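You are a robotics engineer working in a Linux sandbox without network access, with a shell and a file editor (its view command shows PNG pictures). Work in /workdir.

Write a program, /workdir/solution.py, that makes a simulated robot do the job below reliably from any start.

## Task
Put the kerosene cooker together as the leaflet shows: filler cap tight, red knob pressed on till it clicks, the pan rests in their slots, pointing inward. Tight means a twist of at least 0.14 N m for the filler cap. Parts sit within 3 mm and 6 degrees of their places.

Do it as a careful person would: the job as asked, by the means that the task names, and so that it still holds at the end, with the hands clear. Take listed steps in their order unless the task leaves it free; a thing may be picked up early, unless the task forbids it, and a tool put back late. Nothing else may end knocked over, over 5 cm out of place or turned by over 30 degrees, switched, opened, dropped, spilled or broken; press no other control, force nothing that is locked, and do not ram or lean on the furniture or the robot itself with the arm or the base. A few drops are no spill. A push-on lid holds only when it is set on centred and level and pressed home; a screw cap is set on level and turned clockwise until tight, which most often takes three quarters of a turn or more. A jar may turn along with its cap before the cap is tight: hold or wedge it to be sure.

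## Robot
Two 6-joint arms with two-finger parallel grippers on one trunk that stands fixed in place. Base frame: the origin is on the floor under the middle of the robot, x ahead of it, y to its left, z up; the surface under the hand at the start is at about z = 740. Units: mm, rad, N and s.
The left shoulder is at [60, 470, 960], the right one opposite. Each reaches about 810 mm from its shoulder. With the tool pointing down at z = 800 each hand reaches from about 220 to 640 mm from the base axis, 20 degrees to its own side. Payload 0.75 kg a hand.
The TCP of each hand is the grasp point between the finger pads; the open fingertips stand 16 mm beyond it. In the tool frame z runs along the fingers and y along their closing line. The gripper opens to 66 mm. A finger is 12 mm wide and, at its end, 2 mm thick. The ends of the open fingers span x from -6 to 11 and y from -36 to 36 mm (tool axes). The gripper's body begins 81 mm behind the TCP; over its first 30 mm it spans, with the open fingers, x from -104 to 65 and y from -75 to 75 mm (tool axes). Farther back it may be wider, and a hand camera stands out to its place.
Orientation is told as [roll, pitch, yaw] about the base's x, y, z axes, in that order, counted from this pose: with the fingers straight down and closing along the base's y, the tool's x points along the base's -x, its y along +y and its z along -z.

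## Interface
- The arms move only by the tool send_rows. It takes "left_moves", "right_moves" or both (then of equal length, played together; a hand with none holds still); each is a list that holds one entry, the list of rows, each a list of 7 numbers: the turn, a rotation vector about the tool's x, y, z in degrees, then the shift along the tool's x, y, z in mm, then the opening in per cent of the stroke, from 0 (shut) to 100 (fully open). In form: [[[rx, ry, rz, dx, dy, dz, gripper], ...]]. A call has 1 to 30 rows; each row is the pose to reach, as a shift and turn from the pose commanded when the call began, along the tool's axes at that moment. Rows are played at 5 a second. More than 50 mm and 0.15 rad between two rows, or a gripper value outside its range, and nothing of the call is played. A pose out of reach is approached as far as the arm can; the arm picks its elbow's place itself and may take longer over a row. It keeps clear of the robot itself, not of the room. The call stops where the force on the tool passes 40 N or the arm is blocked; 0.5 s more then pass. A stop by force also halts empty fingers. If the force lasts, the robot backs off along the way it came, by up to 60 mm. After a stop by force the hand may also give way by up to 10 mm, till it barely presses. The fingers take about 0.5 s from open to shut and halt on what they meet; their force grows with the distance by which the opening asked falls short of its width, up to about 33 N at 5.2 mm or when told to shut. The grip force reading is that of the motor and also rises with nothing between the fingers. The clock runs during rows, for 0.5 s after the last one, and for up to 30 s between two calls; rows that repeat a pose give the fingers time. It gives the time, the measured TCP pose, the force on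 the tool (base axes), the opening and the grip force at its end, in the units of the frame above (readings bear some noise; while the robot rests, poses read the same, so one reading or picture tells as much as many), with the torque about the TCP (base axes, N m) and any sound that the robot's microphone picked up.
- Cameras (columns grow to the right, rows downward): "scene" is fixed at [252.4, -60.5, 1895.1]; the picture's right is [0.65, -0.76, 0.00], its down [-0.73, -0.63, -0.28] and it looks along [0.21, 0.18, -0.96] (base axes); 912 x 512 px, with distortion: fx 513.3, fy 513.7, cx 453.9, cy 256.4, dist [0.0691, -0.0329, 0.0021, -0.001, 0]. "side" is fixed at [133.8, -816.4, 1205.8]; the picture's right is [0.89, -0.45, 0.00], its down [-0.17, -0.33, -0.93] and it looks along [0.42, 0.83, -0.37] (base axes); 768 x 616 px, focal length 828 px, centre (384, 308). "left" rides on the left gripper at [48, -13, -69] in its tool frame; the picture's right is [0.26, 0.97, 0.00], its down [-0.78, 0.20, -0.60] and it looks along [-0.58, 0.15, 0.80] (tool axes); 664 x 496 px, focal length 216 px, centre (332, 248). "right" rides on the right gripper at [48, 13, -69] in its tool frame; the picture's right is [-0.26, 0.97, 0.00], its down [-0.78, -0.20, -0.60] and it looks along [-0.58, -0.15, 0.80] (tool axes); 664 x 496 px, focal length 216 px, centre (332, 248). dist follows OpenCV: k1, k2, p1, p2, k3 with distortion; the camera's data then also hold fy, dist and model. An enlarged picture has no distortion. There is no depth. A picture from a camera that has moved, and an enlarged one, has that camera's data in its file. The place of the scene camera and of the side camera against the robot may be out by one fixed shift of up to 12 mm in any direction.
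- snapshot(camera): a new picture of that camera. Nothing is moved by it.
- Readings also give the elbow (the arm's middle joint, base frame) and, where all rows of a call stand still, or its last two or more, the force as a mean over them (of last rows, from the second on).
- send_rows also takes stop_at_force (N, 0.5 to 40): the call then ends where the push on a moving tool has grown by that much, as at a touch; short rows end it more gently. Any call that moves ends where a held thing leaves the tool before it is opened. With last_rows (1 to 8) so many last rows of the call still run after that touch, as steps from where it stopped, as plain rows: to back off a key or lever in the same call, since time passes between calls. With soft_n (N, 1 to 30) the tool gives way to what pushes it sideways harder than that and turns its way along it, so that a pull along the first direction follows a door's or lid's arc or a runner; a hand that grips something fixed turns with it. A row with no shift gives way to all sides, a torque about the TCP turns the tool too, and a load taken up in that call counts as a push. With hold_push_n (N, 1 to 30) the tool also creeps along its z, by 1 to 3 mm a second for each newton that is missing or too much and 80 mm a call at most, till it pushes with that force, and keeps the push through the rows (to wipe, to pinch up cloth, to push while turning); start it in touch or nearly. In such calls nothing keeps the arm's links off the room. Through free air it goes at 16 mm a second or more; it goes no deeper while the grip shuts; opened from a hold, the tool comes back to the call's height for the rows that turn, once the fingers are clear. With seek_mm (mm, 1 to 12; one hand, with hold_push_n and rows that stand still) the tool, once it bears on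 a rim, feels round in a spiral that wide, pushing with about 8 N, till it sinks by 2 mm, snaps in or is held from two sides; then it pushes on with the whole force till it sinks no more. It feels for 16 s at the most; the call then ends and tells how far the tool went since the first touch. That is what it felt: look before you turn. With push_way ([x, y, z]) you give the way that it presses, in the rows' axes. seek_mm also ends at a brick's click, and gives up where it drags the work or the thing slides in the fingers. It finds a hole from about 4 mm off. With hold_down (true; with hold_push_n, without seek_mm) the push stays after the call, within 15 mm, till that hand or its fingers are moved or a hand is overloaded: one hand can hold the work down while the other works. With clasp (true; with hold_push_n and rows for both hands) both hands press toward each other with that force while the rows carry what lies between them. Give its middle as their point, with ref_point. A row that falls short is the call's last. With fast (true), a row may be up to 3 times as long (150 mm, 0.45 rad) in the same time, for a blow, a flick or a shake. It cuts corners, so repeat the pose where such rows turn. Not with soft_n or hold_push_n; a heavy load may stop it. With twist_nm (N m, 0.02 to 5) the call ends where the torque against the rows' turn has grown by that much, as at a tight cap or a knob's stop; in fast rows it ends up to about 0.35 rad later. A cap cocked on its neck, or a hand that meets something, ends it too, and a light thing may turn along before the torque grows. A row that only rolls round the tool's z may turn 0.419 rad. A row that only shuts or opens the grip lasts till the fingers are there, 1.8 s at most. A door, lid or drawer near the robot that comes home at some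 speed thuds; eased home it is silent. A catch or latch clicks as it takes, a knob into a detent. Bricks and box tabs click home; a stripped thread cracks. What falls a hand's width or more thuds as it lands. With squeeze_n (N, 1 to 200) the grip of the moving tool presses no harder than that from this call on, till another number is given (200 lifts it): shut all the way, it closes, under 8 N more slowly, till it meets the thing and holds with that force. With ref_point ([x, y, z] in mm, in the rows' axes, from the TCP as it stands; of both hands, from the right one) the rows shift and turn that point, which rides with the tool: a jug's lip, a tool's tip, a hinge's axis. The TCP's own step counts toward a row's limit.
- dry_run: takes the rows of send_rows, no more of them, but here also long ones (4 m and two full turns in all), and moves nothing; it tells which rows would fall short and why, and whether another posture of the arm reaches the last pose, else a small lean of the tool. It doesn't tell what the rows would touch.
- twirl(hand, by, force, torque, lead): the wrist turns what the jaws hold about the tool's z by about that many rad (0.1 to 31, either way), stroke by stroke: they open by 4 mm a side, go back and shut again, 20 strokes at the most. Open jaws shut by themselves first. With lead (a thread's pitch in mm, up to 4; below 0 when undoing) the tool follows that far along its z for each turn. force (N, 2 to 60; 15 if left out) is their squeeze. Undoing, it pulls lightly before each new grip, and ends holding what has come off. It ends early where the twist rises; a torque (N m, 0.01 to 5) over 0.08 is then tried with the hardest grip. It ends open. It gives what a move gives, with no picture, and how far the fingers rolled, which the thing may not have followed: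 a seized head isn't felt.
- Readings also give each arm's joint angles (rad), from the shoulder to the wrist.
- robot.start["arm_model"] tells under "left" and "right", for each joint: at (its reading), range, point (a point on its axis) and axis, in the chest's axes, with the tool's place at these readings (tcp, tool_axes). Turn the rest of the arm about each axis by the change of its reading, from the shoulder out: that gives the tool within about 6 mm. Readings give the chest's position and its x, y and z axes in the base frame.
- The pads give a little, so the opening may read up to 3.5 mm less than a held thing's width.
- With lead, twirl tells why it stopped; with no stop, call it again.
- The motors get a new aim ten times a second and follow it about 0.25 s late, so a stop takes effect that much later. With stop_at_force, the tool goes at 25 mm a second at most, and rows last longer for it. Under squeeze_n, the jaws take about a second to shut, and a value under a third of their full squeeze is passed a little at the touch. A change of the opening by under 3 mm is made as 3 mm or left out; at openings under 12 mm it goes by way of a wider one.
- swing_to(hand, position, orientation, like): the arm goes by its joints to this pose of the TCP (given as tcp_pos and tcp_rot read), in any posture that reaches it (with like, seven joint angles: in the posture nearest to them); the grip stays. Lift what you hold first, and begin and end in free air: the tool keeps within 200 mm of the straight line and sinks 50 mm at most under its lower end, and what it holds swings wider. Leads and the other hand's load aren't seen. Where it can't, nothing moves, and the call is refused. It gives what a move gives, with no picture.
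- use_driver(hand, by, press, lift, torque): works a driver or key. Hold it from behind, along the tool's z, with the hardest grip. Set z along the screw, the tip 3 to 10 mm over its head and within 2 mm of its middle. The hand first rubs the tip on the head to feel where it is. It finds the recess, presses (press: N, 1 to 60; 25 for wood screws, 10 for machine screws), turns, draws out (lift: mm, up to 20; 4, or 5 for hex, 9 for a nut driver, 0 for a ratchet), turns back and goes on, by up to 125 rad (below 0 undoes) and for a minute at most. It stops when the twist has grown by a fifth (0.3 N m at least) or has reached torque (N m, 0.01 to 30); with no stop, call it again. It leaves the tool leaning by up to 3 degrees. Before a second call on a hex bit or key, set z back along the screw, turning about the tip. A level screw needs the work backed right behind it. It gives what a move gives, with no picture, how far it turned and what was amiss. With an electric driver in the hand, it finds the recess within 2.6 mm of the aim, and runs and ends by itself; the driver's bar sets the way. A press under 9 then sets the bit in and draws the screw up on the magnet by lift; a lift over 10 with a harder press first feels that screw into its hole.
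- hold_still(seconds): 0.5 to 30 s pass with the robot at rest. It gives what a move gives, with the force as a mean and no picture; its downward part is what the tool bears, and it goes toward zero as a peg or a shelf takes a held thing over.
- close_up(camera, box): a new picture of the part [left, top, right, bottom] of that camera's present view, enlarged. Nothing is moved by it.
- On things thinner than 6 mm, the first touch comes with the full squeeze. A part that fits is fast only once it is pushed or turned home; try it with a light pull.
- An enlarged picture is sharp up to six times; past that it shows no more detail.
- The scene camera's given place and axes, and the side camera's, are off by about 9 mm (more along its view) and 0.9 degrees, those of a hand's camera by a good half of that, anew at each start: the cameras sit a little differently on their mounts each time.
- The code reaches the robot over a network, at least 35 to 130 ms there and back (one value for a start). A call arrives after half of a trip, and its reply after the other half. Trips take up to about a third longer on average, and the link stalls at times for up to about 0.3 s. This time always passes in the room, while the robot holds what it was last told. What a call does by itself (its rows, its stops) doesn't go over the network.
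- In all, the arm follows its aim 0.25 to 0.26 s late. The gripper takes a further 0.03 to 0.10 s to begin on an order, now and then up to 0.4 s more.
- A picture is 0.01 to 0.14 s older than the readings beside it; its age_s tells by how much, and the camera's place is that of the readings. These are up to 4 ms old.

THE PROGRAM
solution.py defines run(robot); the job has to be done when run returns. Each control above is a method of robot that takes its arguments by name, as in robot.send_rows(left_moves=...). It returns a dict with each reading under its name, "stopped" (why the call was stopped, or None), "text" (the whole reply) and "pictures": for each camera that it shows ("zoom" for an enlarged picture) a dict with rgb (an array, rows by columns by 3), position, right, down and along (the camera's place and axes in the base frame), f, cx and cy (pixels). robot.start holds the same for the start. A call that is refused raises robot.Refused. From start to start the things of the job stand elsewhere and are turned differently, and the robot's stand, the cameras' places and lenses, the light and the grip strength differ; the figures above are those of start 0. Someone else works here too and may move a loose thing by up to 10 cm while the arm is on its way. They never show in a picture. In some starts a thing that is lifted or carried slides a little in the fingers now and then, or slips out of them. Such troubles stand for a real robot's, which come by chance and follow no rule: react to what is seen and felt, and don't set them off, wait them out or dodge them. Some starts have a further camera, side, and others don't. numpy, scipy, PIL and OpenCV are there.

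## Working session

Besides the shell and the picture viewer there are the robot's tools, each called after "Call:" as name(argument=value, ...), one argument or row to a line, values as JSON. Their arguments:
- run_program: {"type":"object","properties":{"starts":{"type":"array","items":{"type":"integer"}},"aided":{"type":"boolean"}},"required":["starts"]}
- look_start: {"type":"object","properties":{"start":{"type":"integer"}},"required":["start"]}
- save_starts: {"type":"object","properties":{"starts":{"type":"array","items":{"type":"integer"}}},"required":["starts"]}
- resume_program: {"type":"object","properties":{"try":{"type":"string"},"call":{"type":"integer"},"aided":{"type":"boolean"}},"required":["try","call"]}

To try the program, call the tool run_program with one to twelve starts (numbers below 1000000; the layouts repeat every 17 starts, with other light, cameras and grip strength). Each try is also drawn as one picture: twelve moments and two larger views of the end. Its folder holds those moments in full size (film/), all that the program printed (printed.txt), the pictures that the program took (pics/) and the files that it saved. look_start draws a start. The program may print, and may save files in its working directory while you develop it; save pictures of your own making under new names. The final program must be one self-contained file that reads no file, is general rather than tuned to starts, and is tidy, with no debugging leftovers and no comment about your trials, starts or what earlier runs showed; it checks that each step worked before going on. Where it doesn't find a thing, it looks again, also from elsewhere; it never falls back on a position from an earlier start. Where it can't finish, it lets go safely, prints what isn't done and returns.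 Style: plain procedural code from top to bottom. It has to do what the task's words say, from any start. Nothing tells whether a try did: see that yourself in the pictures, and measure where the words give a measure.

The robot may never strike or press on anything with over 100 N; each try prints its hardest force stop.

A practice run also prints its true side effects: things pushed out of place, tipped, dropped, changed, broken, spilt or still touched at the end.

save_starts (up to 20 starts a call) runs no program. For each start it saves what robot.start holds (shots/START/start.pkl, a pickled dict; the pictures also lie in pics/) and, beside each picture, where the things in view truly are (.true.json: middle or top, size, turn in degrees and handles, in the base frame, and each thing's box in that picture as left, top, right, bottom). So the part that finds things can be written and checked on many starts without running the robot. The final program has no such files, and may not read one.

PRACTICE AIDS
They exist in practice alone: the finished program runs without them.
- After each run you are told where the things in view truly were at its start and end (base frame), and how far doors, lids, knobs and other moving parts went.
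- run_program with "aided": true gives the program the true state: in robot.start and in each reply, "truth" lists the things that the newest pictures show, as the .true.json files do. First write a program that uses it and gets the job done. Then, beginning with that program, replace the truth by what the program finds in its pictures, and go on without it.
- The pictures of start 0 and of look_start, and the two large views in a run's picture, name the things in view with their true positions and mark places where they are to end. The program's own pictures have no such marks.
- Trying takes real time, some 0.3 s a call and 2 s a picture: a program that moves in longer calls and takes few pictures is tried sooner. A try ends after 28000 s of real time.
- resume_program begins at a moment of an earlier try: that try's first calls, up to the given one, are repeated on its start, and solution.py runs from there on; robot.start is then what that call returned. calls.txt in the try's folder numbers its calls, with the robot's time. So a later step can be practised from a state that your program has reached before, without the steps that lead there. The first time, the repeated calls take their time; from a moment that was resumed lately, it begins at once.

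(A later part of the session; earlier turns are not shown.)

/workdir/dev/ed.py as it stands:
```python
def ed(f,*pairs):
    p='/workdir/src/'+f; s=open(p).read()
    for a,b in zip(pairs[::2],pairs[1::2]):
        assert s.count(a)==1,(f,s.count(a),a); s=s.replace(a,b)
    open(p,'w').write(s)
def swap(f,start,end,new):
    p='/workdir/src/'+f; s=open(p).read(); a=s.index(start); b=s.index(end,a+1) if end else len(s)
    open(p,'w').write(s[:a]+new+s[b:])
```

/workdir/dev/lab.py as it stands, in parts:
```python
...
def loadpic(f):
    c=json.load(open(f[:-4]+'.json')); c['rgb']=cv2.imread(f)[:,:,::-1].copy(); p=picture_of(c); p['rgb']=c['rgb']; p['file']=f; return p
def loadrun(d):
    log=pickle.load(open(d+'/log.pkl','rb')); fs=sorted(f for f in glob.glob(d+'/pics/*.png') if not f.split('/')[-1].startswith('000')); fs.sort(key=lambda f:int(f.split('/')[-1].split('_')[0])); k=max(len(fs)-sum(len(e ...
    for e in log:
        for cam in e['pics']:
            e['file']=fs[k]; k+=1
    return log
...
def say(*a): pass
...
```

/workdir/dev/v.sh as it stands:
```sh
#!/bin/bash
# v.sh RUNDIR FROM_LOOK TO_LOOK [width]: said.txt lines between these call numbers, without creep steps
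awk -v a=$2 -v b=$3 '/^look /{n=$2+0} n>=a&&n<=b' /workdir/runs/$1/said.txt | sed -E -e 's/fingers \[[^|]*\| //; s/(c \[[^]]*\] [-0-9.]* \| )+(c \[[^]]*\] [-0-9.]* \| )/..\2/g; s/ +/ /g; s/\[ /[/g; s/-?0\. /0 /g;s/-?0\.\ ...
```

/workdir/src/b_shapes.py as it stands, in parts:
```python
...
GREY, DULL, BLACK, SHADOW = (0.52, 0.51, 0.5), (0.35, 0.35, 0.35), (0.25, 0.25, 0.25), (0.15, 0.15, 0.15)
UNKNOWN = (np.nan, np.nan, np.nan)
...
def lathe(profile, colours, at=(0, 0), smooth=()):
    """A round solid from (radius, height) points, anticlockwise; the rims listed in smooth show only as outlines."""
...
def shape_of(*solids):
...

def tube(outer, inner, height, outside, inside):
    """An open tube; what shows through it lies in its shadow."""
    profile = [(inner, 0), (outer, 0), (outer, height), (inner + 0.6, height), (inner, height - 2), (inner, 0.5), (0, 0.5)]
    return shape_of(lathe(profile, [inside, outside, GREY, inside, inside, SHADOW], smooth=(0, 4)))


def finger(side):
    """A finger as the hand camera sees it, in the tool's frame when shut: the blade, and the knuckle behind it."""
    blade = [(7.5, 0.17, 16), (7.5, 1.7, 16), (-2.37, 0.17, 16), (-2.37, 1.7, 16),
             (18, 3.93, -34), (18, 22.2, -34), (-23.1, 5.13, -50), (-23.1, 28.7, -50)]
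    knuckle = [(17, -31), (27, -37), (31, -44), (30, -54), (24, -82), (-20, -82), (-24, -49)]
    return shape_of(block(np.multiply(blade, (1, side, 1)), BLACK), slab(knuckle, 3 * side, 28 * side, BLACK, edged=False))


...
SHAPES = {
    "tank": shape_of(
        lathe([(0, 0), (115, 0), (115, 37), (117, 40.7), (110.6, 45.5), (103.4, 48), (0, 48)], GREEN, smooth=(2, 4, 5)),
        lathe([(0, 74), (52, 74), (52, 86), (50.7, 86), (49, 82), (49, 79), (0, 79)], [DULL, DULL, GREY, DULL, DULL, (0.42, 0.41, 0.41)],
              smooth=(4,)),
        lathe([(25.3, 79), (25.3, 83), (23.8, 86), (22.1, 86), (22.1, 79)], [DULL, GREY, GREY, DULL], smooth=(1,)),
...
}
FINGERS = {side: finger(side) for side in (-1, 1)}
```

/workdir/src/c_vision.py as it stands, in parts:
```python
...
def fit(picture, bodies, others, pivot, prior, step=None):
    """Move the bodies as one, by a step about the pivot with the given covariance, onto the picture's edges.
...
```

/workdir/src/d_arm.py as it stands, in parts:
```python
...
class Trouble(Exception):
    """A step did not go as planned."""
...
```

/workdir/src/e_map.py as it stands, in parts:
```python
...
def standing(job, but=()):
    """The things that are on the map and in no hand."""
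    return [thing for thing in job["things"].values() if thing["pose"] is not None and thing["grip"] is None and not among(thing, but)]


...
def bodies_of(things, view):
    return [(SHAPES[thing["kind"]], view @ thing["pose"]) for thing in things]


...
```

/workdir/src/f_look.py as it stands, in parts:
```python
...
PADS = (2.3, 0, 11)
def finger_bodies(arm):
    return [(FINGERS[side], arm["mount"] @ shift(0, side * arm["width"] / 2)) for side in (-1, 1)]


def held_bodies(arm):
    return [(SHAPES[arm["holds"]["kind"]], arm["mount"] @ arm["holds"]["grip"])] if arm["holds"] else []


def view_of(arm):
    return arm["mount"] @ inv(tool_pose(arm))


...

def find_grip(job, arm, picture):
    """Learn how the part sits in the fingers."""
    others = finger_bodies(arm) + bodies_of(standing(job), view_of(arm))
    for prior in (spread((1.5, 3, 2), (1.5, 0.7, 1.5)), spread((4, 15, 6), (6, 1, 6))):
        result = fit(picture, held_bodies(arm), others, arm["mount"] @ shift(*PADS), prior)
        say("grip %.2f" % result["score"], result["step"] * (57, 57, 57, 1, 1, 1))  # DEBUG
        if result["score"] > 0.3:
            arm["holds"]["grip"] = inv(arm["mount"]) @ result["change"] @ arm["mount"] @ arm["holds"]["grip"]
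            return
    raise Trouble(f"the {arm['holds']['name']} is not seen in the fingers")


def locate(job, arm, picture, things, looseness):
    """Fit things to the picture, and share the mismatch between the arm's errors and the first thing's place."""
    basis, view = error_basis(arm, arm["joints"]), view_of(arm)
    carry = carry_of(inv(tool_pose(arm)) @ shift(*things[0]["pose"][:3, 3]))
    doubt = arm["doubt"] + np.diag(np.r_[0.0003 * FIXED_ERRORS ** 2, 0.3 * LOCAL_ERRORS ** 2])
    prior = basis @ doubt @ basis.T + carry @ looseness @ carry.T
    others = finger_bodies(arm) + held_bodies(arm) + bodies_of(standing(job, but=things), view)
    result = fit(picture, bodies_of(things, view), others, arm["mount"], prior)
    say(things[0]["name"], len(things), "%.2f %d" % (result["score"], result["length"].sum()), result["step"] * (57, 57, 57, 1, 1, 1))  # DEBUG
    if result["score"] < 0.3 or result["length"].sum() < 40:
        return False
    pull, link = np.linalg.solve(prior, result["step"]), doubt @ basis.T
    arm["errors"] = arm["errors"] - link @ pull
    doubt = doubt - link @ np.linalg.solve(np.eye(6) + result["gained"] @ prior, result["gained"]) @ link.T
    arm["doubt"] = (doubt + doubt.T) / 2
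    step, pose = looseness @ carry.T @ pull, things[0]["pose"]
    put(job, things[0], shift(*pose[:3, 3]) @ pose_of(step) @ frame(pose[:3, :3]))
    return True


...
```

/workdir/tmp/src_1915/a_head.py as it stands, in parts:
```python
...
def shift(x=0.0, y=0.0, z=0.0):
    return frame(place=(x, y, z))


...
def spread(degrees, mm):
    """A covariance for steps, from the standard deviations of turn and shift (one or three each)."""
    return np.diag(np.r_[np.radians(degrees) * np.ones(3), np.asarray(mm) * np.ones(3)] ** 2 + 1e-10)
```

```bash
cd /workdir && sed -n 18,40p runs/029_start6/said.txt | cut -c1-420 | sed -E 's/ +/ /g'; cat > tmp/q.py <<'E'
import pickle,numpy as np
np.set_printoptions(suppress=True,precision=1,linewidth=200)
for s in (6,3):
  L=pickle.load(open(f'runs/029_start{s}/log.pkl','rb'))
  print(s)
  for e in L:
    if 'twist_nm' in e['args']:
        r=e['reply']; t=[x for x in r.get('truth',[]) if 'cap' in x['name']]
        print(e['n'],np.array(r['right_tcp_pos']),np.degrees(r['right_tcp_rot']),r['right_grip_width'],r['right_wrist_force'],r['right_wrist_torque'],r['stopped'] and r['stopped'][:150])
E
python3 tmp/q.py
```

```text
look 36 | fingers [1. 0.9] [-0. -0. 0. 0. -0. -0.] | tank 10 0.51 516 [ 0. 0.3 0.1 -0. -0.2 0.4] | cap 1 0.74 384 [-0. 0. -0. 0.6 -0.2 -0.2] | miss [ 0.4 -0.9 -1. ] 0.2 | width 32.9 | 
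look 39 | grip 0.69 [-0.1 1. 0. 0.3 -0.2 -0.7] | tank 10 0.56 502 [-0. -0.2 -0. 0. -0.3 -0.1] | 
look 41 | grip 0.76 [-0. -0.1 -0. -0.1 0. 0.2] | tank 10 0.45 721 [-0.1 -0.1 0. -0.7 0.1 -0.3] | slid -0.1 | 
look 43 | grip 0.70 [ 0. -0.1 -0. -0.1 0. 0.1] | tank 10 0.64 1041 [-0.3 -0. 0.1 1.1 1.1 -1.6] | slid 0.0 | 
look 45 | grip 0.63 [-0.5 0.2 0. 0.4 -0.3 -0.4] | knob 9 0.60 1371 [ 0.2 0.9 -0.1 2.2 -3.4 0.3] | tank 1 0.57 3157 [-0.3 0. 0.3 1.7 1.7 -0.5] | 
look 47 | grip 0.59 [-0.2 -0. 0. -0. 0. -0. ] | knob 9 0.56 1274 [-0.1 -0.2 0.1 0.2 0.2 0.4] | tank 1 0.63 2144 [-0. -0. -0.8 -1.2 -0.1 -0.4] | miss [-0.7 1. -1.2] 0.7 | c [ -0.7 1. -15.7] 3.7 | c [ -0.3 0.2 -13.8] -1.0 | c [ 0.3 1.3 -10.8] 0.2 | c [ -0.1 -0.1 -10.8] 2.2 | c [ 0.4 0.4 -8.6] 0.8 | c [-0.7 -0.5 -5.7] 2.7 | c [ 0.2 0.4 -3.6] -0.3 | c [-0.5 0. -2.9] 4.5 | c [-0.7 0.8 -0.6] 1.1
look 56 | grip 0.60 [-0.3 0.6 0. 0.2 -0. 0.1] | knob 9 0.55 1261 [-0. 0.1 -0.1 0.2 0.2 0.5] | tank 1 0.67 2003 [-0. -0.1 -0. 0.2 -0.2 -0.3] | 
above 0.6 [] | stroke 0 0 32.9 0.06 | stroke 1 0 33.0 0.11 | stroke 2 0 32.9 0.08 | stroke 3 0 32.5 0.11 | stroke 4 0 32.5 0.09 | stroke 5 0 32.9 0.1 | stroke 6 0 32.2 0.15 | stroke 7 0 32.2 0.11 | stroke 8 0 32.9 0.08 | stroke 9 0 32.7 0.11 | stroke 10 0 31.9 0.1 | stroke 11 0 32.2 0.18 | stroke 12 0 32.9 0.12 | stroke 13 0 32.5 0.12 | stroke 14 0 31.9 0.13 | stroke 15 0 31.9 0.14 | STOP 121 stopped in row 8 (right 
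look 156 | fingers [1. 0.7] [ 0. -0.1 -0. 0.1 0. -0.3] | knob 9 0.46 210 [ 0.1 -0. -0. -0.1 -0.3 -0.3] | tank 1 0.13 2560 [0.1 0. 0. 3. 3.6 0.3] | tank 1 0.46 2973 [ 0.2 0.2 5. 21.7 16.9 -0.3] | measure 0.59 [-0.2 0.1 -0. -1.9 -1. 0.9] | 
SEATED cap [-0.2 0.1 -0. -1.9 -1. 0.9] | 
CHECKPOINT 156 | 
drag total 1.9 16 | 
==== mount cap right 2.7 tilt 0 | 
look 158 | fingers [0.9 0.9] [-0. -0.1 0. 0.1 0. -0. ] | tank 10 0.58 3770 [-0.2 0.5 0.9 -3.9 -2.1 -0.4] | cap 1 0.60 282 [-0. 0. -0. 1. 1.3 0.1] | 
look 160 | fingers [0.9 0.9] [ 0. -0. 0. 0.1 0. -0. ] | tank 10 0.55 3520 [ 0. 0.1 0.1 0. -0.6 -0.5] | cap 1 0.63 346 [-0. 0. -0. 0.3 0.6 -0.1] | miss [-0.5 1.2 0.2] 0.4 | 
look 163 | fingers [0.8 0.9] [ 0. -0. -0. 0. 0. -0.] | tank 10 0.50 3437 [-0.1 0.1 0. -0.1 -0.5 0.3] | cap 1 0.64 386 [-0. 0. -0. -0.4 0.1 0.8] | miss [ 1.5 -0.2 0.5] 0.3 | width 32.9 | 
look 166 | grip 0.63 [-0.3 -0.1 0. 0.1 -0.1 0.2] | tank 10 0.26 3578 [ 0.1 0. -0.5 -0.7 -0.1 -0.7] | 
look 168 | grip 0.67 [-0.4 -1.5 0. 0.2 -0. 0. ] | tank 10 0.16 3690 [-0. 0.1 -0.3 1.1 -1. -0.8] | slid -0.4 | 
look 170 | grip 0.60 [-0.1 -2.5 0. 0.6 0. -0. ] | tank 10 0.11 3903 [ 0. -0. -0.3 2.6 -0.7 -0.7] | slid -0.5 | 
look 172 | grip 0.43 [-0.1 2.2 -0.1 3.6 0.4 3.7] | knob 9 0.57 1727 [ 0.2 0.6 -0.3 -0.3 1.5 -0.8] | tank 1 0.17 2902 [-0.2 0.1 -0.1 2. 5.3 -0.7] | tank 1 0.17 2848 [ 0. -0.1 2.7 3.6 10.3 0.8] | 
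TROUBLE 172 the tank is not where it was | 
==== move cap right [ 560. -234.] | STOP 173 stopped in row 5 (right hand): the held thing left the tool; the commanded pose is now the measured one | 
TROUBLE 173 the right arm stopped: stopped in row 5 (right hand): the held thing left the tool; the commanded pose is now the measured one | 
6
57 [477.7 -98.6 837.2] [-1.8 -1.3 66.2] 32.9 [1.3, 0.1, -1.0] [-0.17, -0.06, 0.06] None
61 [477.3 -99.8 835. ] [-1.7 -1.1 65.9] 33.0 [-8.8, -8.6, -0.3] [0.12, -0.35, 0.11] None
65 [ 477.3 -100.   834.4] [-1.7 -1.  65.6] 32.9 [7.5, 6.4, 1.3] [-0.13, -0.08, 0.08] None
69 [477.  -99.9 834. ] [-1.7 -1.  66. ] 32.5 [-8.8, -9.5, 0.1] [0.1, -0.4, 0.11] None
73 [477.2 -99.9 832.7] [-1.7 -1.  65.5] 32.5 [-5.6, -6.6, -1.0] [0.25, -0.27, 0.09] None
77 [477.5 -99.8 832.6] [-1.7 -1.1 65.6] 32.9 [1.2, 1.4, -0.7] [0.08, -0.12, 0.1] None
81 [477.3 -99.8 831.9] [-1.7 -1.1 65.6] 32.2 [-5.6, -5.6, 1.0] [0.23, -0.2, 0.15] None
85 [477.3 -99.7 831.5] [-1.7 -1.1 65.8] 32.2 [12.9, 10.2, 2.6] [-0.16, 0.1, 0.11] None
89 [477.5 -99.7 831.2] [-1.7 -0.9 65.8] 32.9 [9.0, 7.5, 1.6] [-0.13, 0.07, 0.08] None
93 [ 477.2 -101.4  828.6] [-1.6 -0.7 65.5] 32.7 [-1.0, -2.4, 0.7] [0.19, -0.17, 0.11] None
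97 [ 477.  -102.1  828.4] [-1.5 -0.6 65.5] 31.9 [-8.0, -9.1, -0.3] [0.31, -0.17, 0.1] None
101 [ 478.4 -102.2  827. ] [-1.7 -0.8 65.9] 32.2 [-3.2, -3.7, -0.2] [0.03, -0.43, 0.18] None
105 [ 478.7 -103.   826.9] [-1.6 -0.7 65.3] 32.9 [0.0, -0.7, -0.3] [0.26, -0.03, 0.12] None
109 [ 479.4 -104.   826.8] [-1.7 -0.7 65.3] 32.5 [-0.1, -1.9, 0.3] [0.04, 0.02, 0.12] None
113 [ 481.3 -104.1  827.2] [-1.8 -1.  65.4] 31.9 [7.4, 3.7, -0.8] [-0.17, -0.01, 0.13] None
117 [ 482.5 -105.5  826.9] [-1.9 -0.9 65.6] 31.9 [4.5, -0.1, -0.1] [-0.05, 0.05, 0.14] None
121 [475.6 -97.  827.9] [-1.8 -0.5 92.2] 0.0 [1.3, 1.3, 0.5] [-0.02, 0.14, -0.09] stopped in row 8 (right hand): the held thing left the tool; the commanded pose is now the measured one
125 [471.6 -95.6 826. ] [-1.2 -1.  66.2] 0.0 [2.3, 4.4, -2.7] [0.15, -0.04, 0.07] None
129 [473.  -96.7 829.1] [-1.1 -1.3 66.4] 0.0 [5.7, 4.9, -0.6] [-0.13, 0.06, 0.05] None
133 [473.7 -99.2 830.3] [-1.  -1.  66.1] 0.0 [-3.9, -4.0, 0.1] [0.02, -0.02, 0.08] None
137 [472.7 -97.3 829.8] [-1.1 -1.2 66.5] 0.0 [2.0, 1.5, 0.7] [-0.09, 0.1, 0.06] None
141 [472.6 -98.1 830.7] [-1.1 -1.1 66.1] 0.0 [-3.6, -3.0, -0.2] [0.08, -0.06, 0.04] None
145 [473.2 -96.7 831.3] [-1.2 -1.4 66.4] 0.0 [-0.4, -0.4, 0.6] [-0.06, -0.08, 0.14] None
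149 [472.9 -96.5 831.1] [-1.4 -1.3 66.4] 0.0 [1.6, 1.5, 0.4] [-0.06, -0.05, 0.09] None
3
101 [ 360.7 -109.5  832.7] [-2.6  1.7 68.2] 32.0 [-1.5, -3.1, 6.4] [-0.2, -0.08, 0.04] None
105 [ 360.4 -110.2  827.6] [-2.3  2.  68.4] 32.0 [1.1, -0.7, 1.3] [0.02, -0.16, 0.15] None
109 [ 360.2 -110.2  826.8] [-2.3  2.1 68.4] 32.8 [1.0, -0.4, 1.7] [0.05, -0.17, 0.11] None
113 [ 359.9 -110.7  826.6] [-2.2  2.1 68.4] 33.1 [0.3, -1.0, 2.3] [-0.18, -0.05, 0.11] None
117 [ 360.1 -110.3  825.5] [-2.3  2.1 68.3] 32.4 [-1.6, -3.7, 0.9] [0.1, -0.18, 0.13] None
121 [ 360.3 -109.6  824.9] [-2.3  1.9 68.1] 32.0 [-2.9, -3.9, 0.2] [0.1, -0.2, 0.12] None
125 [ 360.3 -110.   824.4] [-2.3  2.  68.2] 32.8 [-3.3, -4.1, 0.5] [0.09, -0.22, 0.12] None
129 [ 360.2 -110.   824.1] [-2.3  2.  68.2] 32.8 [0.6, 0.2, 1.6] [0.07, -0.19, 0.11] None
133 [ 359.8 -110.3  823.4] [-2.3  2.1 68.2] 32.0 [0.8, 0.8, 0.1] [-0.02, -0.2, 0.16] None
137 [ 360.  -109.8  823. ] [-2.3  2.  68.3] 32.0 [-1.3, -2.2, 0.2] [-0.02, -0.15, 0.15] None
141 [ 360.3 -110.   822.5] [-2.3  2.1 68.3] 32.8 [1.5, 1.1, 1.8] [-0.18, -0.15, 0.14] None
145 [ 360.3 -109.8  821.8] [-2.4  2.  68.2] 32.8 [2.0, 2.0, 0.6] [-0.14, -0.17, 0.13] None
149 [ 359.8 -110.5  821.6] [-2.2  2.3 68.3] 32.0 [0.6, -0.1, 1.7] [-0.2, -0.13, 0.14] None
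153 [ 359.7 -110.4  821.2] [-2.2  2.2 68.5] 32.0 [0.8, -0.6, 1.0] [-0.17, -0.11, 0.14] None
157 [ 359.7 -110.5  820.5] [-2.2  2.2 68.4] 32.8 [-1.0, -2.1, 0.5] [-0.09, -0.23, 0.14] None
161 [ 359.6 -110.7  820. ] [-2.3  2.3 68.3] 32.8 [-0.3, -2.2, -0.1] [-0.11, -0.33, 0.15] None
165 [ 359.5 -111.5  820. ] [ -0.5   3.2 101.8] 32.4 [2.3, 2.9, 0.4] [-0.04, -0.11, -0.07] stopped in row 7 (right hand): the torque grew by the amount asked; the commanded pose is now the measured one
169 [ 360.  -111.7  819.6] [  1.2   2.9 133.3] 32.0 [2.5, 3.4, 0.5] [-0.17, 0.0, -0.16] stopped in row 3 (right hand): the torque grew by the amount asked; the commanded pose is now the measured one
```

```bash
cd /workdir && for s in 1 2 3 4 5 7 8; do echo "-- $s" $(grep -o "SOUND [0-9]* heard [a-z, ]*" runs/029_start$s/said.txt | awk '{printf "%s:%s ", $2,$4}'); done; dev/v.sh 029_start2 165 256 900 | cut -c1-1100
```

```text
-- 1 264:snap
-- 2 252:snap
-- 3 229:snap
-- 4 233:snap
-- 5 199:snap
-- 7 192:snap
-- 8 208:snap
look 178 | grip 0.64 [-0.1 -0.1 0.1 -0.1 0 0.2] | narrow sleeve 8 0.69 873 [0 0 0.1 -0.2 0.6 -0.5] | tank 2 0.70 1217 [-0.1 0.1 -0.1 0.1 -0.7 0 ] | 
above -1.1 [] | ..c [0.6 0.5 2. ] 2.6 | press [2.9, 1.3, 8.0] [2.3 1.4 0.8] | press [1.0, 0.4, 9.1] [2.3 1.3 0.8] | press [0.5, -1.0, 13.2] [2.3 1.4 0.9] | press [-3.7, -1.0, 14.8] [2.2 1.4 1.1] | press [3.1, 1.8, 15.6] [2.2 1.6 1.1] | press [0.0, -0.7, 16.0] [2.2 1.6 1.1] | press [3.9, 1.3, 21.5] [2. 1.6 1.2] | press [-4.9, -2.4, 20.5] [1.9 1.7 1.2] | press [5.7, 2.5, 28.6] [1.9 2.1 1.1] | press [-8.5, -1.9, 23.2] [1.8 2. 1.1] | press [7.5, 2.7, 29.4] [1.9 2.2 1.2] | press [-4.3, -2.2, 26.9] [1.9 2.2 1.2] | 
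look 204 | narrow sleeve 8 0.70 1279 [-0.1 -0.1 -0.2 0 -0.3 0 ] | tank 2 0.63 1968 [0 0 0.2 0.1 0.6 0 ] | measure 0.66 [0.8 -0.1 0 0.5 0.5 -0.4] | 
SEATED knob [0.8 -0.1 0 0.5 0.5 -0.4] | 
CHECKPOINT 204 | 
drag total -0.6 0 | 
==== mount knob right 1.8 tilt 0 | 
look 206 | tank 10 0.73 3495 [-0.1 0 -0.2 0.3 0.4 -0.5] | knob 1 0.64 185 [0 0 0 -0.9 -0.2 0 ] | 
look 208 | tank 10 0.72 3082 [-0.1 0 0 0.1 0.1 0.5] | knob 1 0.57 225 [0 0 0 0 -0.2 0.2] | miss [-1.9 0.6 -1.8] 0.5 | 
look 211 | tank 10 0.69 3008 [0 -0.1 -0.1 -0.1 -0.2 -0.4] | knob 1 0.56 248 [0 0 0 1.5 0.1 0.2] | miss [-1.1 -0.8 0.4] 0.5 | width 21.0 | 
look 214 | grip 0.54 [0.1 0.5 0 0 0 0 ] | tank 10 0.65 2467 [0 0 0 -0.1 0.1 0 ] | 
look 216 | grip 0.59 [0.1 0.3 0 0.1 0 -0.2] | tank 10 0.69 2348 [0 0 0 0.1 0.2 0.1] | slid -0.5 | 
look 218 | grip 0.62 [0.1 0.1 0 0 0 0 ] | tank 10 0.63 2916 [0 0.2 -0.2 -0.5 0.2 -0.5] | slid -0.5 | 
look 220 | grip 0.60 [0.1 -0.1 0 0 0 0 ] | narrow sleeve 8 0.73 1275 [-0.1 0 0.1 0.3 -0.2 -0.3] | tank 2 0.68 1405 [0 0 0.1 0 0.3 0.1] | 
look 224 | grip 0.56 [-0.1 0.1 0 0 0 -0.1] | narrow sleeve 8 0.75 1070 [0 -0.1 -0.1 0.1 -0.1 0.7] | tank 2 0.57 1446 [0 0 0 -0.4 -0.1 -0.1] | miss [1. -0.3 1. ] 0.4 | ..c [-0.3 0.3 -0.6] 4.1 | 
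look 235 | grip 0.54 [-0.1 -2.2 0 -0.9 -0.1 0.2] | narrow sleeve 8 0.76 960 [-0.1 0 0 0.1 -0.5 0.3] | tank 2 0.59 1466 [0 -0.1 0.1 -0.2 0.5 -0.2] | 
above 0.5 [] | ..c [-0.5 0 1.6] 2.4 | press [3.2, 0.5, 7.6] [1.2 0.2 0.4] | press [-8.3, -2.2, 9.6] [1. 0.1 0.6] | press [4.7, 1.5, 12.7] [2.8 0.5 1.3] | press [2.9, 2.3, 15.3] [2.2 0.2 1.5] | SOUND 252 heard snap | press [-2.2, -1.3, 16.0] [0.7 0.5 1.8] | 
look 255 | narrow sleeve 8 0.79 1313 [0 0 0 0.3 0 0 ] | tank 2 0.73 3162 [0 0 -0.1 0 0.2 -0.2] | measure 0.54 [0.3 -0.1 0 0.4 0 -0.9] | 
SEATED knob [0.3 -0.1 0 0.4 0 -0.9] | 
CHECKPOINT 255 | 
drag total -0.6 0 | 
==== mount narrow sleeve right 1.8 tilt 16 | 
```

```bash
cd /workdir && dev/v.sh 029_start3 356 380 260; cat dev/show.py | head -30
```

```text
look 356 | drum 5 0.69 499 [0.2 0.1 0.1 -0.5 -0.3 1. ] | tank 5 0.65 3624 [-0.1 -0.1 -0.2 0.9 0.6 -0.5] | measure 0.70 [0.2 0.8 0 0.5 0.4 -0.5] | 
SEATED wide sleeve [0.2 0.8 0 0.5 0.4 -0.5] | 
CHECKPOINT 356 | 
drag total -0.6 0 | 
==== mount drum right 2.1 tilt 0 | 
look 358 | tank 10 0.40 704 [0.1 0 0.1 -0.1 -0.1 0.4] | drum 1 0.73 1231 [0.6 0.1 -0.1 -1. 0.3 -0.5] | 
look 361 | tank 10 0.40 236 [-0.1 -0.1 -0.1 -0.5 0.3 -0.3] | drum 1 0.67 1357 [0.3 0.1 -0.1 0.4 -0.6 -0.1] | miss [-0.4 -1.7 0.7] 0.5 | 
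look 363 | tank 10 0.00 0 [0 0 0 0 0 0] | drum 1 0.74 966 [0 0.1 0 0.1 -0.4 0 ] | miss [0.4 -1.6 -0.3] 0.4 | 
look 365 | tank 10 0.00 0 [0 0 0 0 0 0] | drum 1 0.72 973 [0 0.1 0 -0.3 0 0.1] | miss [1.2 -0.2 0.9] 0.2 | width 1.8 | 
look 368 | grip 0.33 [1.4 3.1 -1.8 1.4 -1.4 2.2] | tank 10 0.00 0 [0 0 0 0 0 0] | 
look 370 | grip 0.34 [-2.1 -4.4 0.7 -0.4 0.2 -0.4] | tank 10 0.00 0 [0 0 0 0 0 0] | slid 1.2 | 
look 372 | grip 0.42 [0.1 0 -0.1 0.1 0.3 0.6] | tank 10 0.00 0 [0 0 0 0 0 0] | slid 1.8 | 
look 374 | grip 0.28 [0 0.2 0.2 -0.2 -0.6 -0.5] | grip 0.32 [9. 13.8 -1.9 1.3 -2.1 2.3] | ring 4 0.00 0 [0 0 0 0 0 0] | tank 6 0.71 730 [0 0 -0.7 -0.8 -0.6 0.3] | 
look 378 | grip 0.21 [2.1 7.3 -1.7 1.3 -0.2 1.9] | grip 0.18 [2.3 0.4 -6.4 10.5 0 16.2] | 
TROUBLE 378 the drum is not seen in the fingers | 
==== move drum right [560 -234.] | 
look 380 | grip 0.27 [-1.6 -2.2 0.3 -0.1 0.3 -1.4] | grip 0.37 [-8.3 -13.6 3.7 0.7 0.8 -5.7] | tank 10 0.00 0 [0 0 0 0 0 0] | 
# show.py run n1 n2 ... : hand pictures of these calls with the believed shapes drawn in
exec(open('/workdir/dev/lab.py').read())
d=glob.glob('/workdir/runs/'+sys.argv[1])[0]; log=loadrun(d); looks=pickle.load(open(d+'/looks.pkl','rb')); ims=[]
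crop='-c' in sys.argv; raw='-r' in sys.argv
for n in [int(a) for a in sys.argv[2:] if a[0]!='-']:
    e=log[n-1]; p=loadpic(e['file']); L=looks.get(n); k=2 if crop else 1
    B=[]
    if L:
        B=[(SHAPES[a],L['view']@T) for a,T in L['things']]+[(FINGERS[s],L['mount']@shift(0,s*L['width']/2)) for s in(-1,1)]
        if L['held']: B.append((SHAPES[L['held'][0]],L['mount']@L['held'][1]))
    im=draw(p,B,k=k) if B and not raw else cv2.resize((255*(p['rgb'][:,:,::-1]/255.)**.65).astype(np.uint8),None,fx=k,fy=k,interpolation=cv2.INTER_CUBIC)
    im=im[250:746,332:996].copy() if crop else cv2.resize(im,(664,496)); cv2.putText(im,str(n),(5,20),0,.7,(0,0,255),2); ims.append(im)
c=min(len(ims),3)
while len(ims)%c: ims.append(0*ims[0])
cv2.imwrite('/workdir/tmp/m.png',np.vstack([np.hstack(ims[i:i+c]) for i in range(0,len(ims),c)]))
```

```bash
cd /workdir && python3 dev/show.py 029_start3 365 368 372 374 378 380 && cp tmp/m.png tmp/m1.png && python3 dev/show.py 029_start3 368 374 378 -r && python3 -c "
import cv2,numpy as np
a=cv2.imread('tmp/m1.png');b=cv2.imread('tmp/m.png');cv2.imwrite('tmp/m.png',np.vstack([a,b]))"
```

```text
(no output)
```

View /workdir/tmp/m.png

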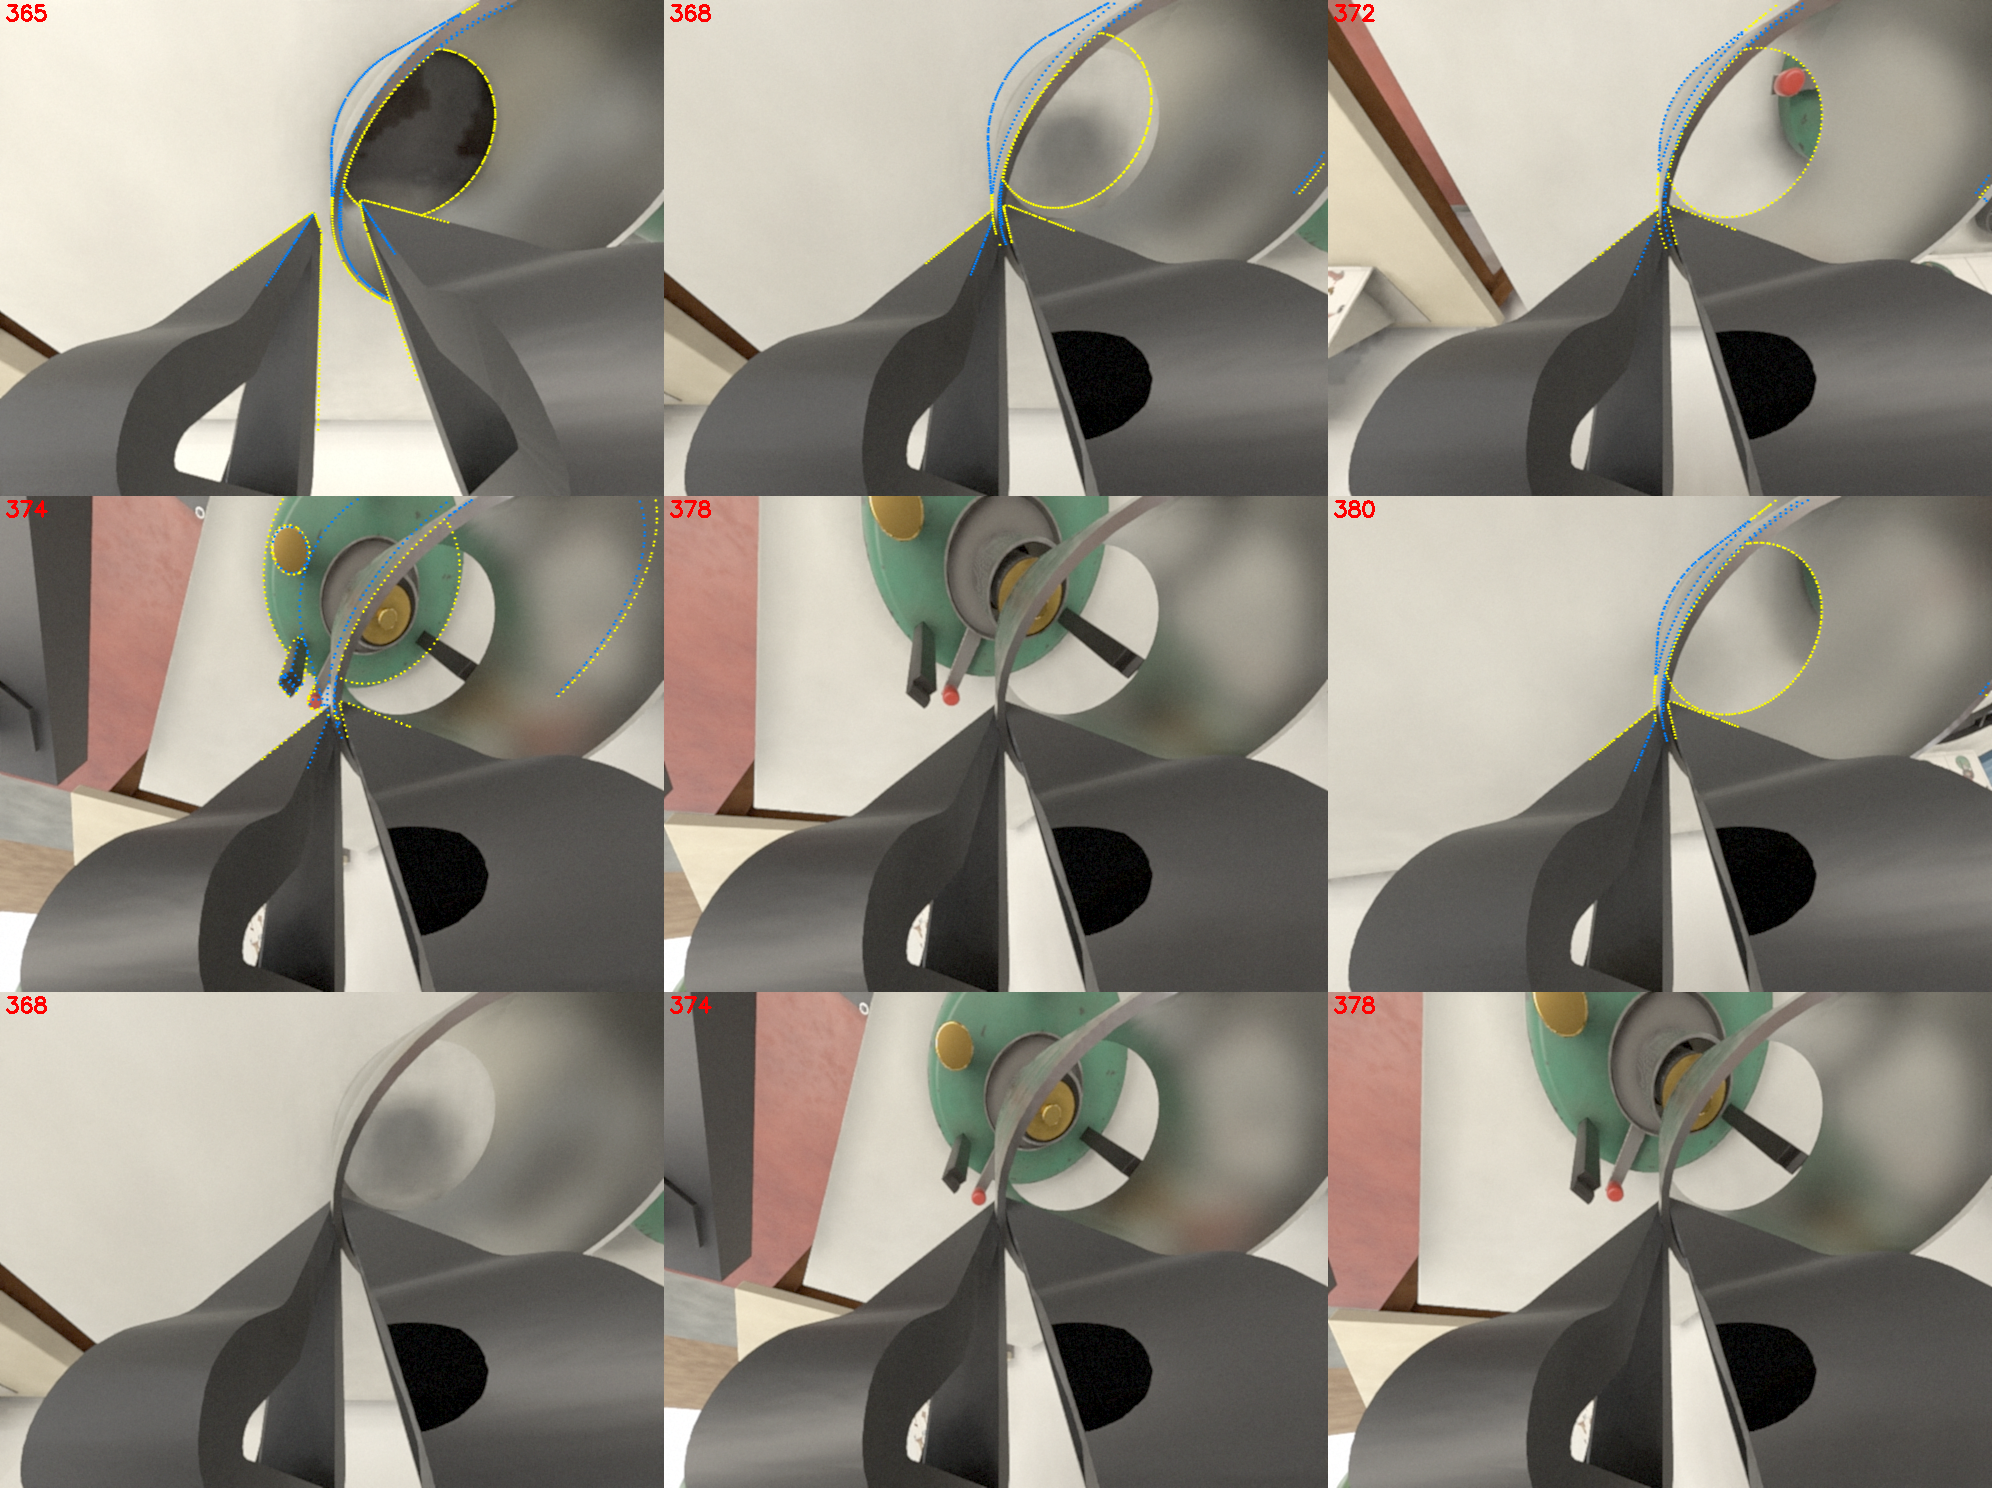

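```bash
cd /workdir && cat > tmp/q.py <<'E'
exec(open('/workdir/dev/lab.py').read())
def opent(outer,inner,height,outside,inside):
    profile = [(inner, 0), (outer, 0), (outer, height), (inner + 0.6, height), (inner, height - 2), (inner, 0)]
    return shape_of(lathe(profile, [inside, outside, GREY, inside, inside], smooth=(4,)))
V={'old':SHAPES['drum'],'grey':opent(48,45.3,79.4,UNKNOWN,GREY),'unk':opent(48,45.3,79.4,UNKNOWN,UNKNOWN)}
for s in (1,3,4,7,8,2):
    d='/workdir/runs/029_start%d'%s; log=loadrun(d); looks=pickle.load(open(d+'/looks.pkl','rb'))
    ns=[n for n,L in looks.items() if L['held'] and L['held'][0]=='drum'][:8]
    g0=looks[ns[0]]['held'][1]
    for name,sh in V.items():
        g=g0; out=[];S=[]
        for n in ns:
            L=looks[n]; p=loadpic(log[n-1]['file'])
            oth=[(SHAPES[a],L['view']@T) for a,T in L['things']]+[(FINGERS[k],L['mount']@shift(0,k*L['width']/2)) for k in(-1,1)]
            r=fit(p,[(sh,L['mount']@g)],oth,L['mount']@shift(*PADS),spread((1.5,3,2),(1.5,.7,1.5)))
            g=inv(L['mount'])@r['change']@L['mount']@g; out.append(g[:3,3]); S.append(r['score'])
        out=np.array(out); print(s,name,np.round(S,2).tolist(),'bottom',out[1:].mean(0).round(1),'sd',out[1:].std(0).round(1))
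E
python3 tmp/q.py
```

```text
1 old [0.43, 0.49, 0.45, 0.43, 0.46, 0.74, 0.71] bottom [29.7 45.2 72.6] sd [0.9 0.5 0.6]
1 grey [0.6, 0.68, 0.69, 0.63, 0.72, 0.75, 0.71] bottom [29.5 45.1 72.3] sd [0.3 0.3 0.5]
1 unk [0.65, 0.76, 0.79, 0.62, 0.74, 0.78, 0.69] bottom [29.4 45.  72.6] sd [0.2 0.4 0.5]
3 old [0.36, 0.38, 0.38, 0.36, 0.25, 0.37, 0.37, 0.36] bottom [15.6 36.5 83. ] sd [4.3 2.9 1.1]
3 grey [0.64, 0.55, 0.64, 0.67, 0.56, 0.29, 0.32, 0.32] bottom [ 0.3 45.5 77.8] sd [1.6 0.6 0.4]
3 unk [0.74, 0.75, 0.73, 0.63, 0.72, 0.46, 0.45, 0.48] bottom [ 1.6 46.2 78.1] sd [0.1 0.2 0.6]
4 old [0.5, 0.52, 0.48, 0.46, 0.5, 0.55, 0.59, 0.54] bottom [ 1.3 46.3 79.2] sd [0.3 0.5 0.5]
4 grey [0.76, 0.78, 0.75, 0.67, 0.68, 0.64, 0.62, 0.63] bottom [ 1.  47.  79.6] sd [0.1 0.8 0.6]
4 unk [0.78, 0.8, 0.75, 0.67, 0.68, 0.65, 0.63, 0.63] bottom [ 1.1 47.1 79.6] sd [0.2 0.8 0.6]
7 old [0.41, 0.35, 0.35, 0.25, 0.26, 0.27, 0.51, 0.51] bottom [ 1.8 45.5 80.6] sd [1.  4.8 4.5]
7 grey [0.6, 0.6, 0.68, 0.38, 0.42, 0.53, 0.52, 0.5] bottom [ 0.6 40.4 85.9] sd [2.  4.  4.7]
7 unk [0.65, 0.63, 0.67, 0.34, 0.3, 0.33, 0.53, 0.54] bottom [ 1.7 45.3 80.7] sd [0.5 4.2 4.7]
8 old [0.52, 0.54, 0.54, 0.36, 0.41, 0.36, 0.52, 0.45] bottom [-2.2 46.7 79. ] sd [3.6 1.4 0.3]
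8 grey [0.76, 0.76, 0.71, 0.52, 0.51, 0.52, 0.47, 0.47] bottom [ 2.7 47.  78.4] sd [0.4 0.1 0.2]
8 unk [0.77, 0.76, 0.76, 0.54, 0.58, 0.59, 0.58, 0.6] bottom [ 2.6 46.9 78.9] sd [0.2 0.2 0.7]
2 old [0.37, 0.42, 0.49, 0.47, 0.49, 0.63, 0.65, 0.61] bottom [ 19.5 -47.1  77.6] sd [0.3 0.5 0.8]
2 grey [0.42, 0.59, 0.45, 0.75, 0.74, 0.68, 0.66, 0.64] bottom [ 19.2 -46.7  77.5] sd [0.4 0.3 0.7]
2 unk [0.48, 0.57, 0.59, 0.73, 0.71, 0.68, 0.67, 0.64] bottom [ 19.4 -46.7  77.1] sd [0.1 0.1 0.2]
```

```bash
cd /workdir && cat > tmp/e.py <<'E'
exec(open('/workdir/dev/ed.py').read())
swap('b_shapes.py','def tube(','def finger(','''def tube(outer, inner, height, outside, inside, stands=True):
    """An open tube; what shows through one that stands lies in its shadow."""
    profile = [(inner, 0), (outer, 0), (outer, height), (inner + 0.6, height), (inner, height - 2), (inner, 0.5 * stands)]
    return shape_of(lathe(profile + [(0, 0.5)] * stands, [inside, outside, GREY, inside, inside, SHADOW], smooth=(0, 4) if stands else (4,)))


''')
ed('b_shapes.py','''FINGERS = {side''','''LOOSE_SHAPES = {**SHAPES, "narrow sleeve": tube(20, 17.5, 73.5, GREY, BLACK, False), "wide sleeve": tube(29, 26.6, 68.7, GREY, DULL, False),
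                "drum": tube(48, 45.3, 79.4, UNKNOWN, UNKNOWN, False)}
FINGERS = {side''')
ed('f_look.py','''return [(SHAPES[arm["holds"]["kind"]], arm''','''return [(LOOSE_SHAPES[arm["holds"]["kind"]], arm''')
swap('f_look.py','def find_grip','def locate','''def find_grip(job, arm, picture):
    """Learn how the part sits in the fingers, allowing for a slide if it is not plainly where it was."""
    thing, others = arm["holds"], finger_bodies(arm) + bodies_of(standing(job), view_of(arm))
    best = fit(picture, held_bodies(arm), others, arm["mount"] @ shift(*PADS), spread((1.5, 3, 2), (1.5, 0.7, 1.5)))
    say("grip %.2f" % best["score"], best["step"] * (57, 57, 57, 1, 1, 1))  # DEBUG
    if best["score"] < 0.5:
        slid = fit(picture, held_bodies(arm), others, arm["mount"] @ shift(*PADS), spread((4, 15, 6), (6, 1, 6)))
        say("GRIP %.2f" % slid["score"], slid["step"] * (57, 57, 57, 1, 1, 1))  # DEBUG
        best = slid if slid["score"] > best["score"] + 0.06 else best
    if best["score"] < 0.3:
        raise Trouble(f"the {thing['name']} is not seen in the fingers")
    thing["grip"] = inv(arm["mount"]) @ best["change"] @ arm["mount"] @ thing["grip"]


''')
E
cat dev/ed.py; python3 tmp/e.py; cat > tmp/q.py <<'E'
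exec(open('/workdir/dev/lab.py').read())
import collections
T=collections.defaultdict(list)
for s in (1,2,3,4,5,7,8):
    d='/workdir/runs/029_start%d'%s; log=loadrun(d); looks=pickle.load(open(d+'/looks.pkl','rb'))
    for kind in ('narrow sleeve','wide sleeve','drum'):
      ns=[n for n,L in looks.items() if L['held'] and L['held'][0]==kind][:6]
      if not ns or (kind=='drum' and s!=7): continue
      for name,sh in (('old',SHAPES[kind]),('new',LOOSE_SHAPES[kind])):
        g=looks[ns[0]]['held'][1]; out=[];S=[]
        for n in ns:
            L=looks[n]; p=loadpic(log[n-1]['file'])
            oth=[(SHAPES[a],L['view']@T) for a,T in L['things']]+[(FINGERS[k],L['mount']@shift(0,k*L['width']/2)) for k in(-1,1)]
            r=fit(p,[(sh,L['mount']@g)],oth,L['mount']@shift(*PADS),spread((1.5,3,2),(1.5,.7,1.5)))
            if r['score']<.5:
                r2=fit(p,[(sh,L['mount']@g)],oth,L['mount']@shift(*PADS),spread((4, 15, 6), (6, 1, 6)))
                if r2['score']>r['score']+.06: r=r2; S.append(9)
            g=inv(L['mount'])@r['change']@L['mount']@g; out.append(g[:3,3]); S.append(r['score'])
        out=np.array(out); print(s,kind[:4],name,np.round(S,2).tolist(),out[-1].round(1),'sd',out[1:].std(0).round(1))
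E
python3 tmp/q.py
```

```text
def ed(f,*pairs):
    p='/workdir/src/'+f; s=open(p).read()
    for a,b in zip(pairs[::2],pairs[1::2]):
        assert s.count(a)==1,(f,s.count(a),a); s=s.replace(a,b)
    open(p,'w').write(s)
def swap(f,start,end,new):
    p='/workdir/src/'+f; s=open(p).read(); a=s.index(start); b=s.index(end,a+1) if end else len(s)
    open(p,'w').write(s[:a]+new+s[b:])
1 narr old [0.69, 0.7, 0.71, 0.69, 0.71, 0.73] [ 5.9  0.1 70.7] sd [1.  0.4 0.1]
1 narr new [0.65, 0.73, 0.73, 0.71, 0.71, 0.69] [ 4.9 -0.5 71.1] sd [0.6 0.3 0.1]
1 wide old [0.78, 0.82, 0.81, 0.76, 0.71, 0.72] [31.7 -0.5 58.9] sd [0.1 0.1 0.3]
1 wide new [0.76, 0.81, 0.8, 0.74, 0.7, 0.7] [32.2 -0.3 58.6] sd [0.2 0.1 0.3]
2 narr old [0.67, 0.78, 0.76, 0.6, 9.0, 0.72, 0.73] [20.5 -0.3 69.9] sd [1.6 0.7 7.2]
2 narr new [0.69, 0.78, 0.77, 0.6, 9.0, 0.72, 0.73] [20.5 -0.3 69.9] sd [1.6 0.7 7.2]
2 wide old [0.63, 0.72, 0.7, 0.7, 0.63, 0.65] [18.1  0.5 65.5] sd [0.7 0.2 0.1]
2 wide new [0.7, 0.76, 0.76, 0.77, 0.73, 0.74] [16.8  0.1 65.6] sd [0.1 0.  0.1]
3 narr old [0.63, 0.62, 0.63, 0.66, 0.62, 0.64] [13.9 -0.4 71.4] sd [0.8 0.1 0.2]
3 narr new [0.63, 0.62, 0.63, 0.66, 0.61, 0.65] [14.1 -0.4 71.3] sd [0.9 0.1 0.2]
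3 wide old [0.44, 0.59, 0.57, 0.64, 0.63, 0.5] [20.  -0.6 67.2] sd [0.2 0.1 0.1]
3 wide new [0.6, 0.62, 0.6, 0.64, 0.68, 0.51] [20.6  0.5 67.5] sd [0.4 0.4 0.2]
4 narr old [0.73, 0.76, 0.75, 0.78, 0.76, 0.74] [12.2 -0.5 71.6] sd [0.6 0.1 0.1]
4 narr new [0.73, 0.75, 0.75, 0.78, 0.75, 0.75] [12.2 -0.5 71.6] sd [0.6 0.1 0.1]
4 wide old [0.67, 0.68, 0.66, 9.0, 0.69, 0.68, 0.73] [19.  -0.6 66.7] sd [8.2 0.1 0.7]
4 wide new [0.7, 0.72, 0.62, 9.0, 0.72, 0.71, 0.74] [19.1 -0.6 66.7] sd [8.2 0.2 0.8]
5 narr old [0.57, 0.57, 0.56, 0.62, 0.69, 0.62] [-25.2   2.1  63. ] sd [1.9 1.1 0.7]
5 narr new [0.69, 0.75, 0.75, 0.68, 0.75, 0.71] [-22.3  -1.1  64.4] sd [0.3 0.5 0.4]
7 narr old [0.79, 0.8, 0.78, 0.79, 0.81, 0.78] [48.2 -0.1 50.1] sd [0.4 0.  0.3]
7 narr new [0.79, 0.8, 0.78, 0.79, 0.82, 0.78] [48.2 -0.1 50.1] sd [0.4 0.  0.3]
7 wide old [0.63, 0.7, 0.7, 0.76, 0.66, 0.65] [19.8  0.1 66.6] sd [0.6 0.3 0.2]
7 wide new [0.71, 0.76, 0.77, 0.82, 0.77, 0.65] [19.7  0.1 66.6] sd [0.1 0.1 0.2]
7 drum old [0.31, 0.35, 0.31, 9.0, 0.45, 0.47, 0.53] [ 0.9 35.6 87.3] sd [0.7 5.5 4.3]
7 drum new [0.64, 0.62, 0.67, 9.0, 0.59, 0.62, 0.57] [ 1.7 42.9 92.8] sd [0.1 1.7 7.5]
8 narr old [0.65, 0.65, 0.67, 0.7, 0.71, 0.71] [ 2.9 -0.4 69.7] sd [0.7 0.2 0.1]
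8 narr new [0.62, 0.68, 0.71, 0.74, 0.72, 0.71] [ 2.9 -0.4 69.7] sd [0.7 0.2 0.1]
8 wide old [0.64, 0.73, 0.71, 0.78, 0.79, 0.64] [30.9  0.  58.7] sd [0.2 0.2 0.2]
8 wide new [0.63, 0.72, 0.7, 0.76, 0.79, 0.63] [30.9  0.  58.7] sd [0.2 0.2 0.2]
```

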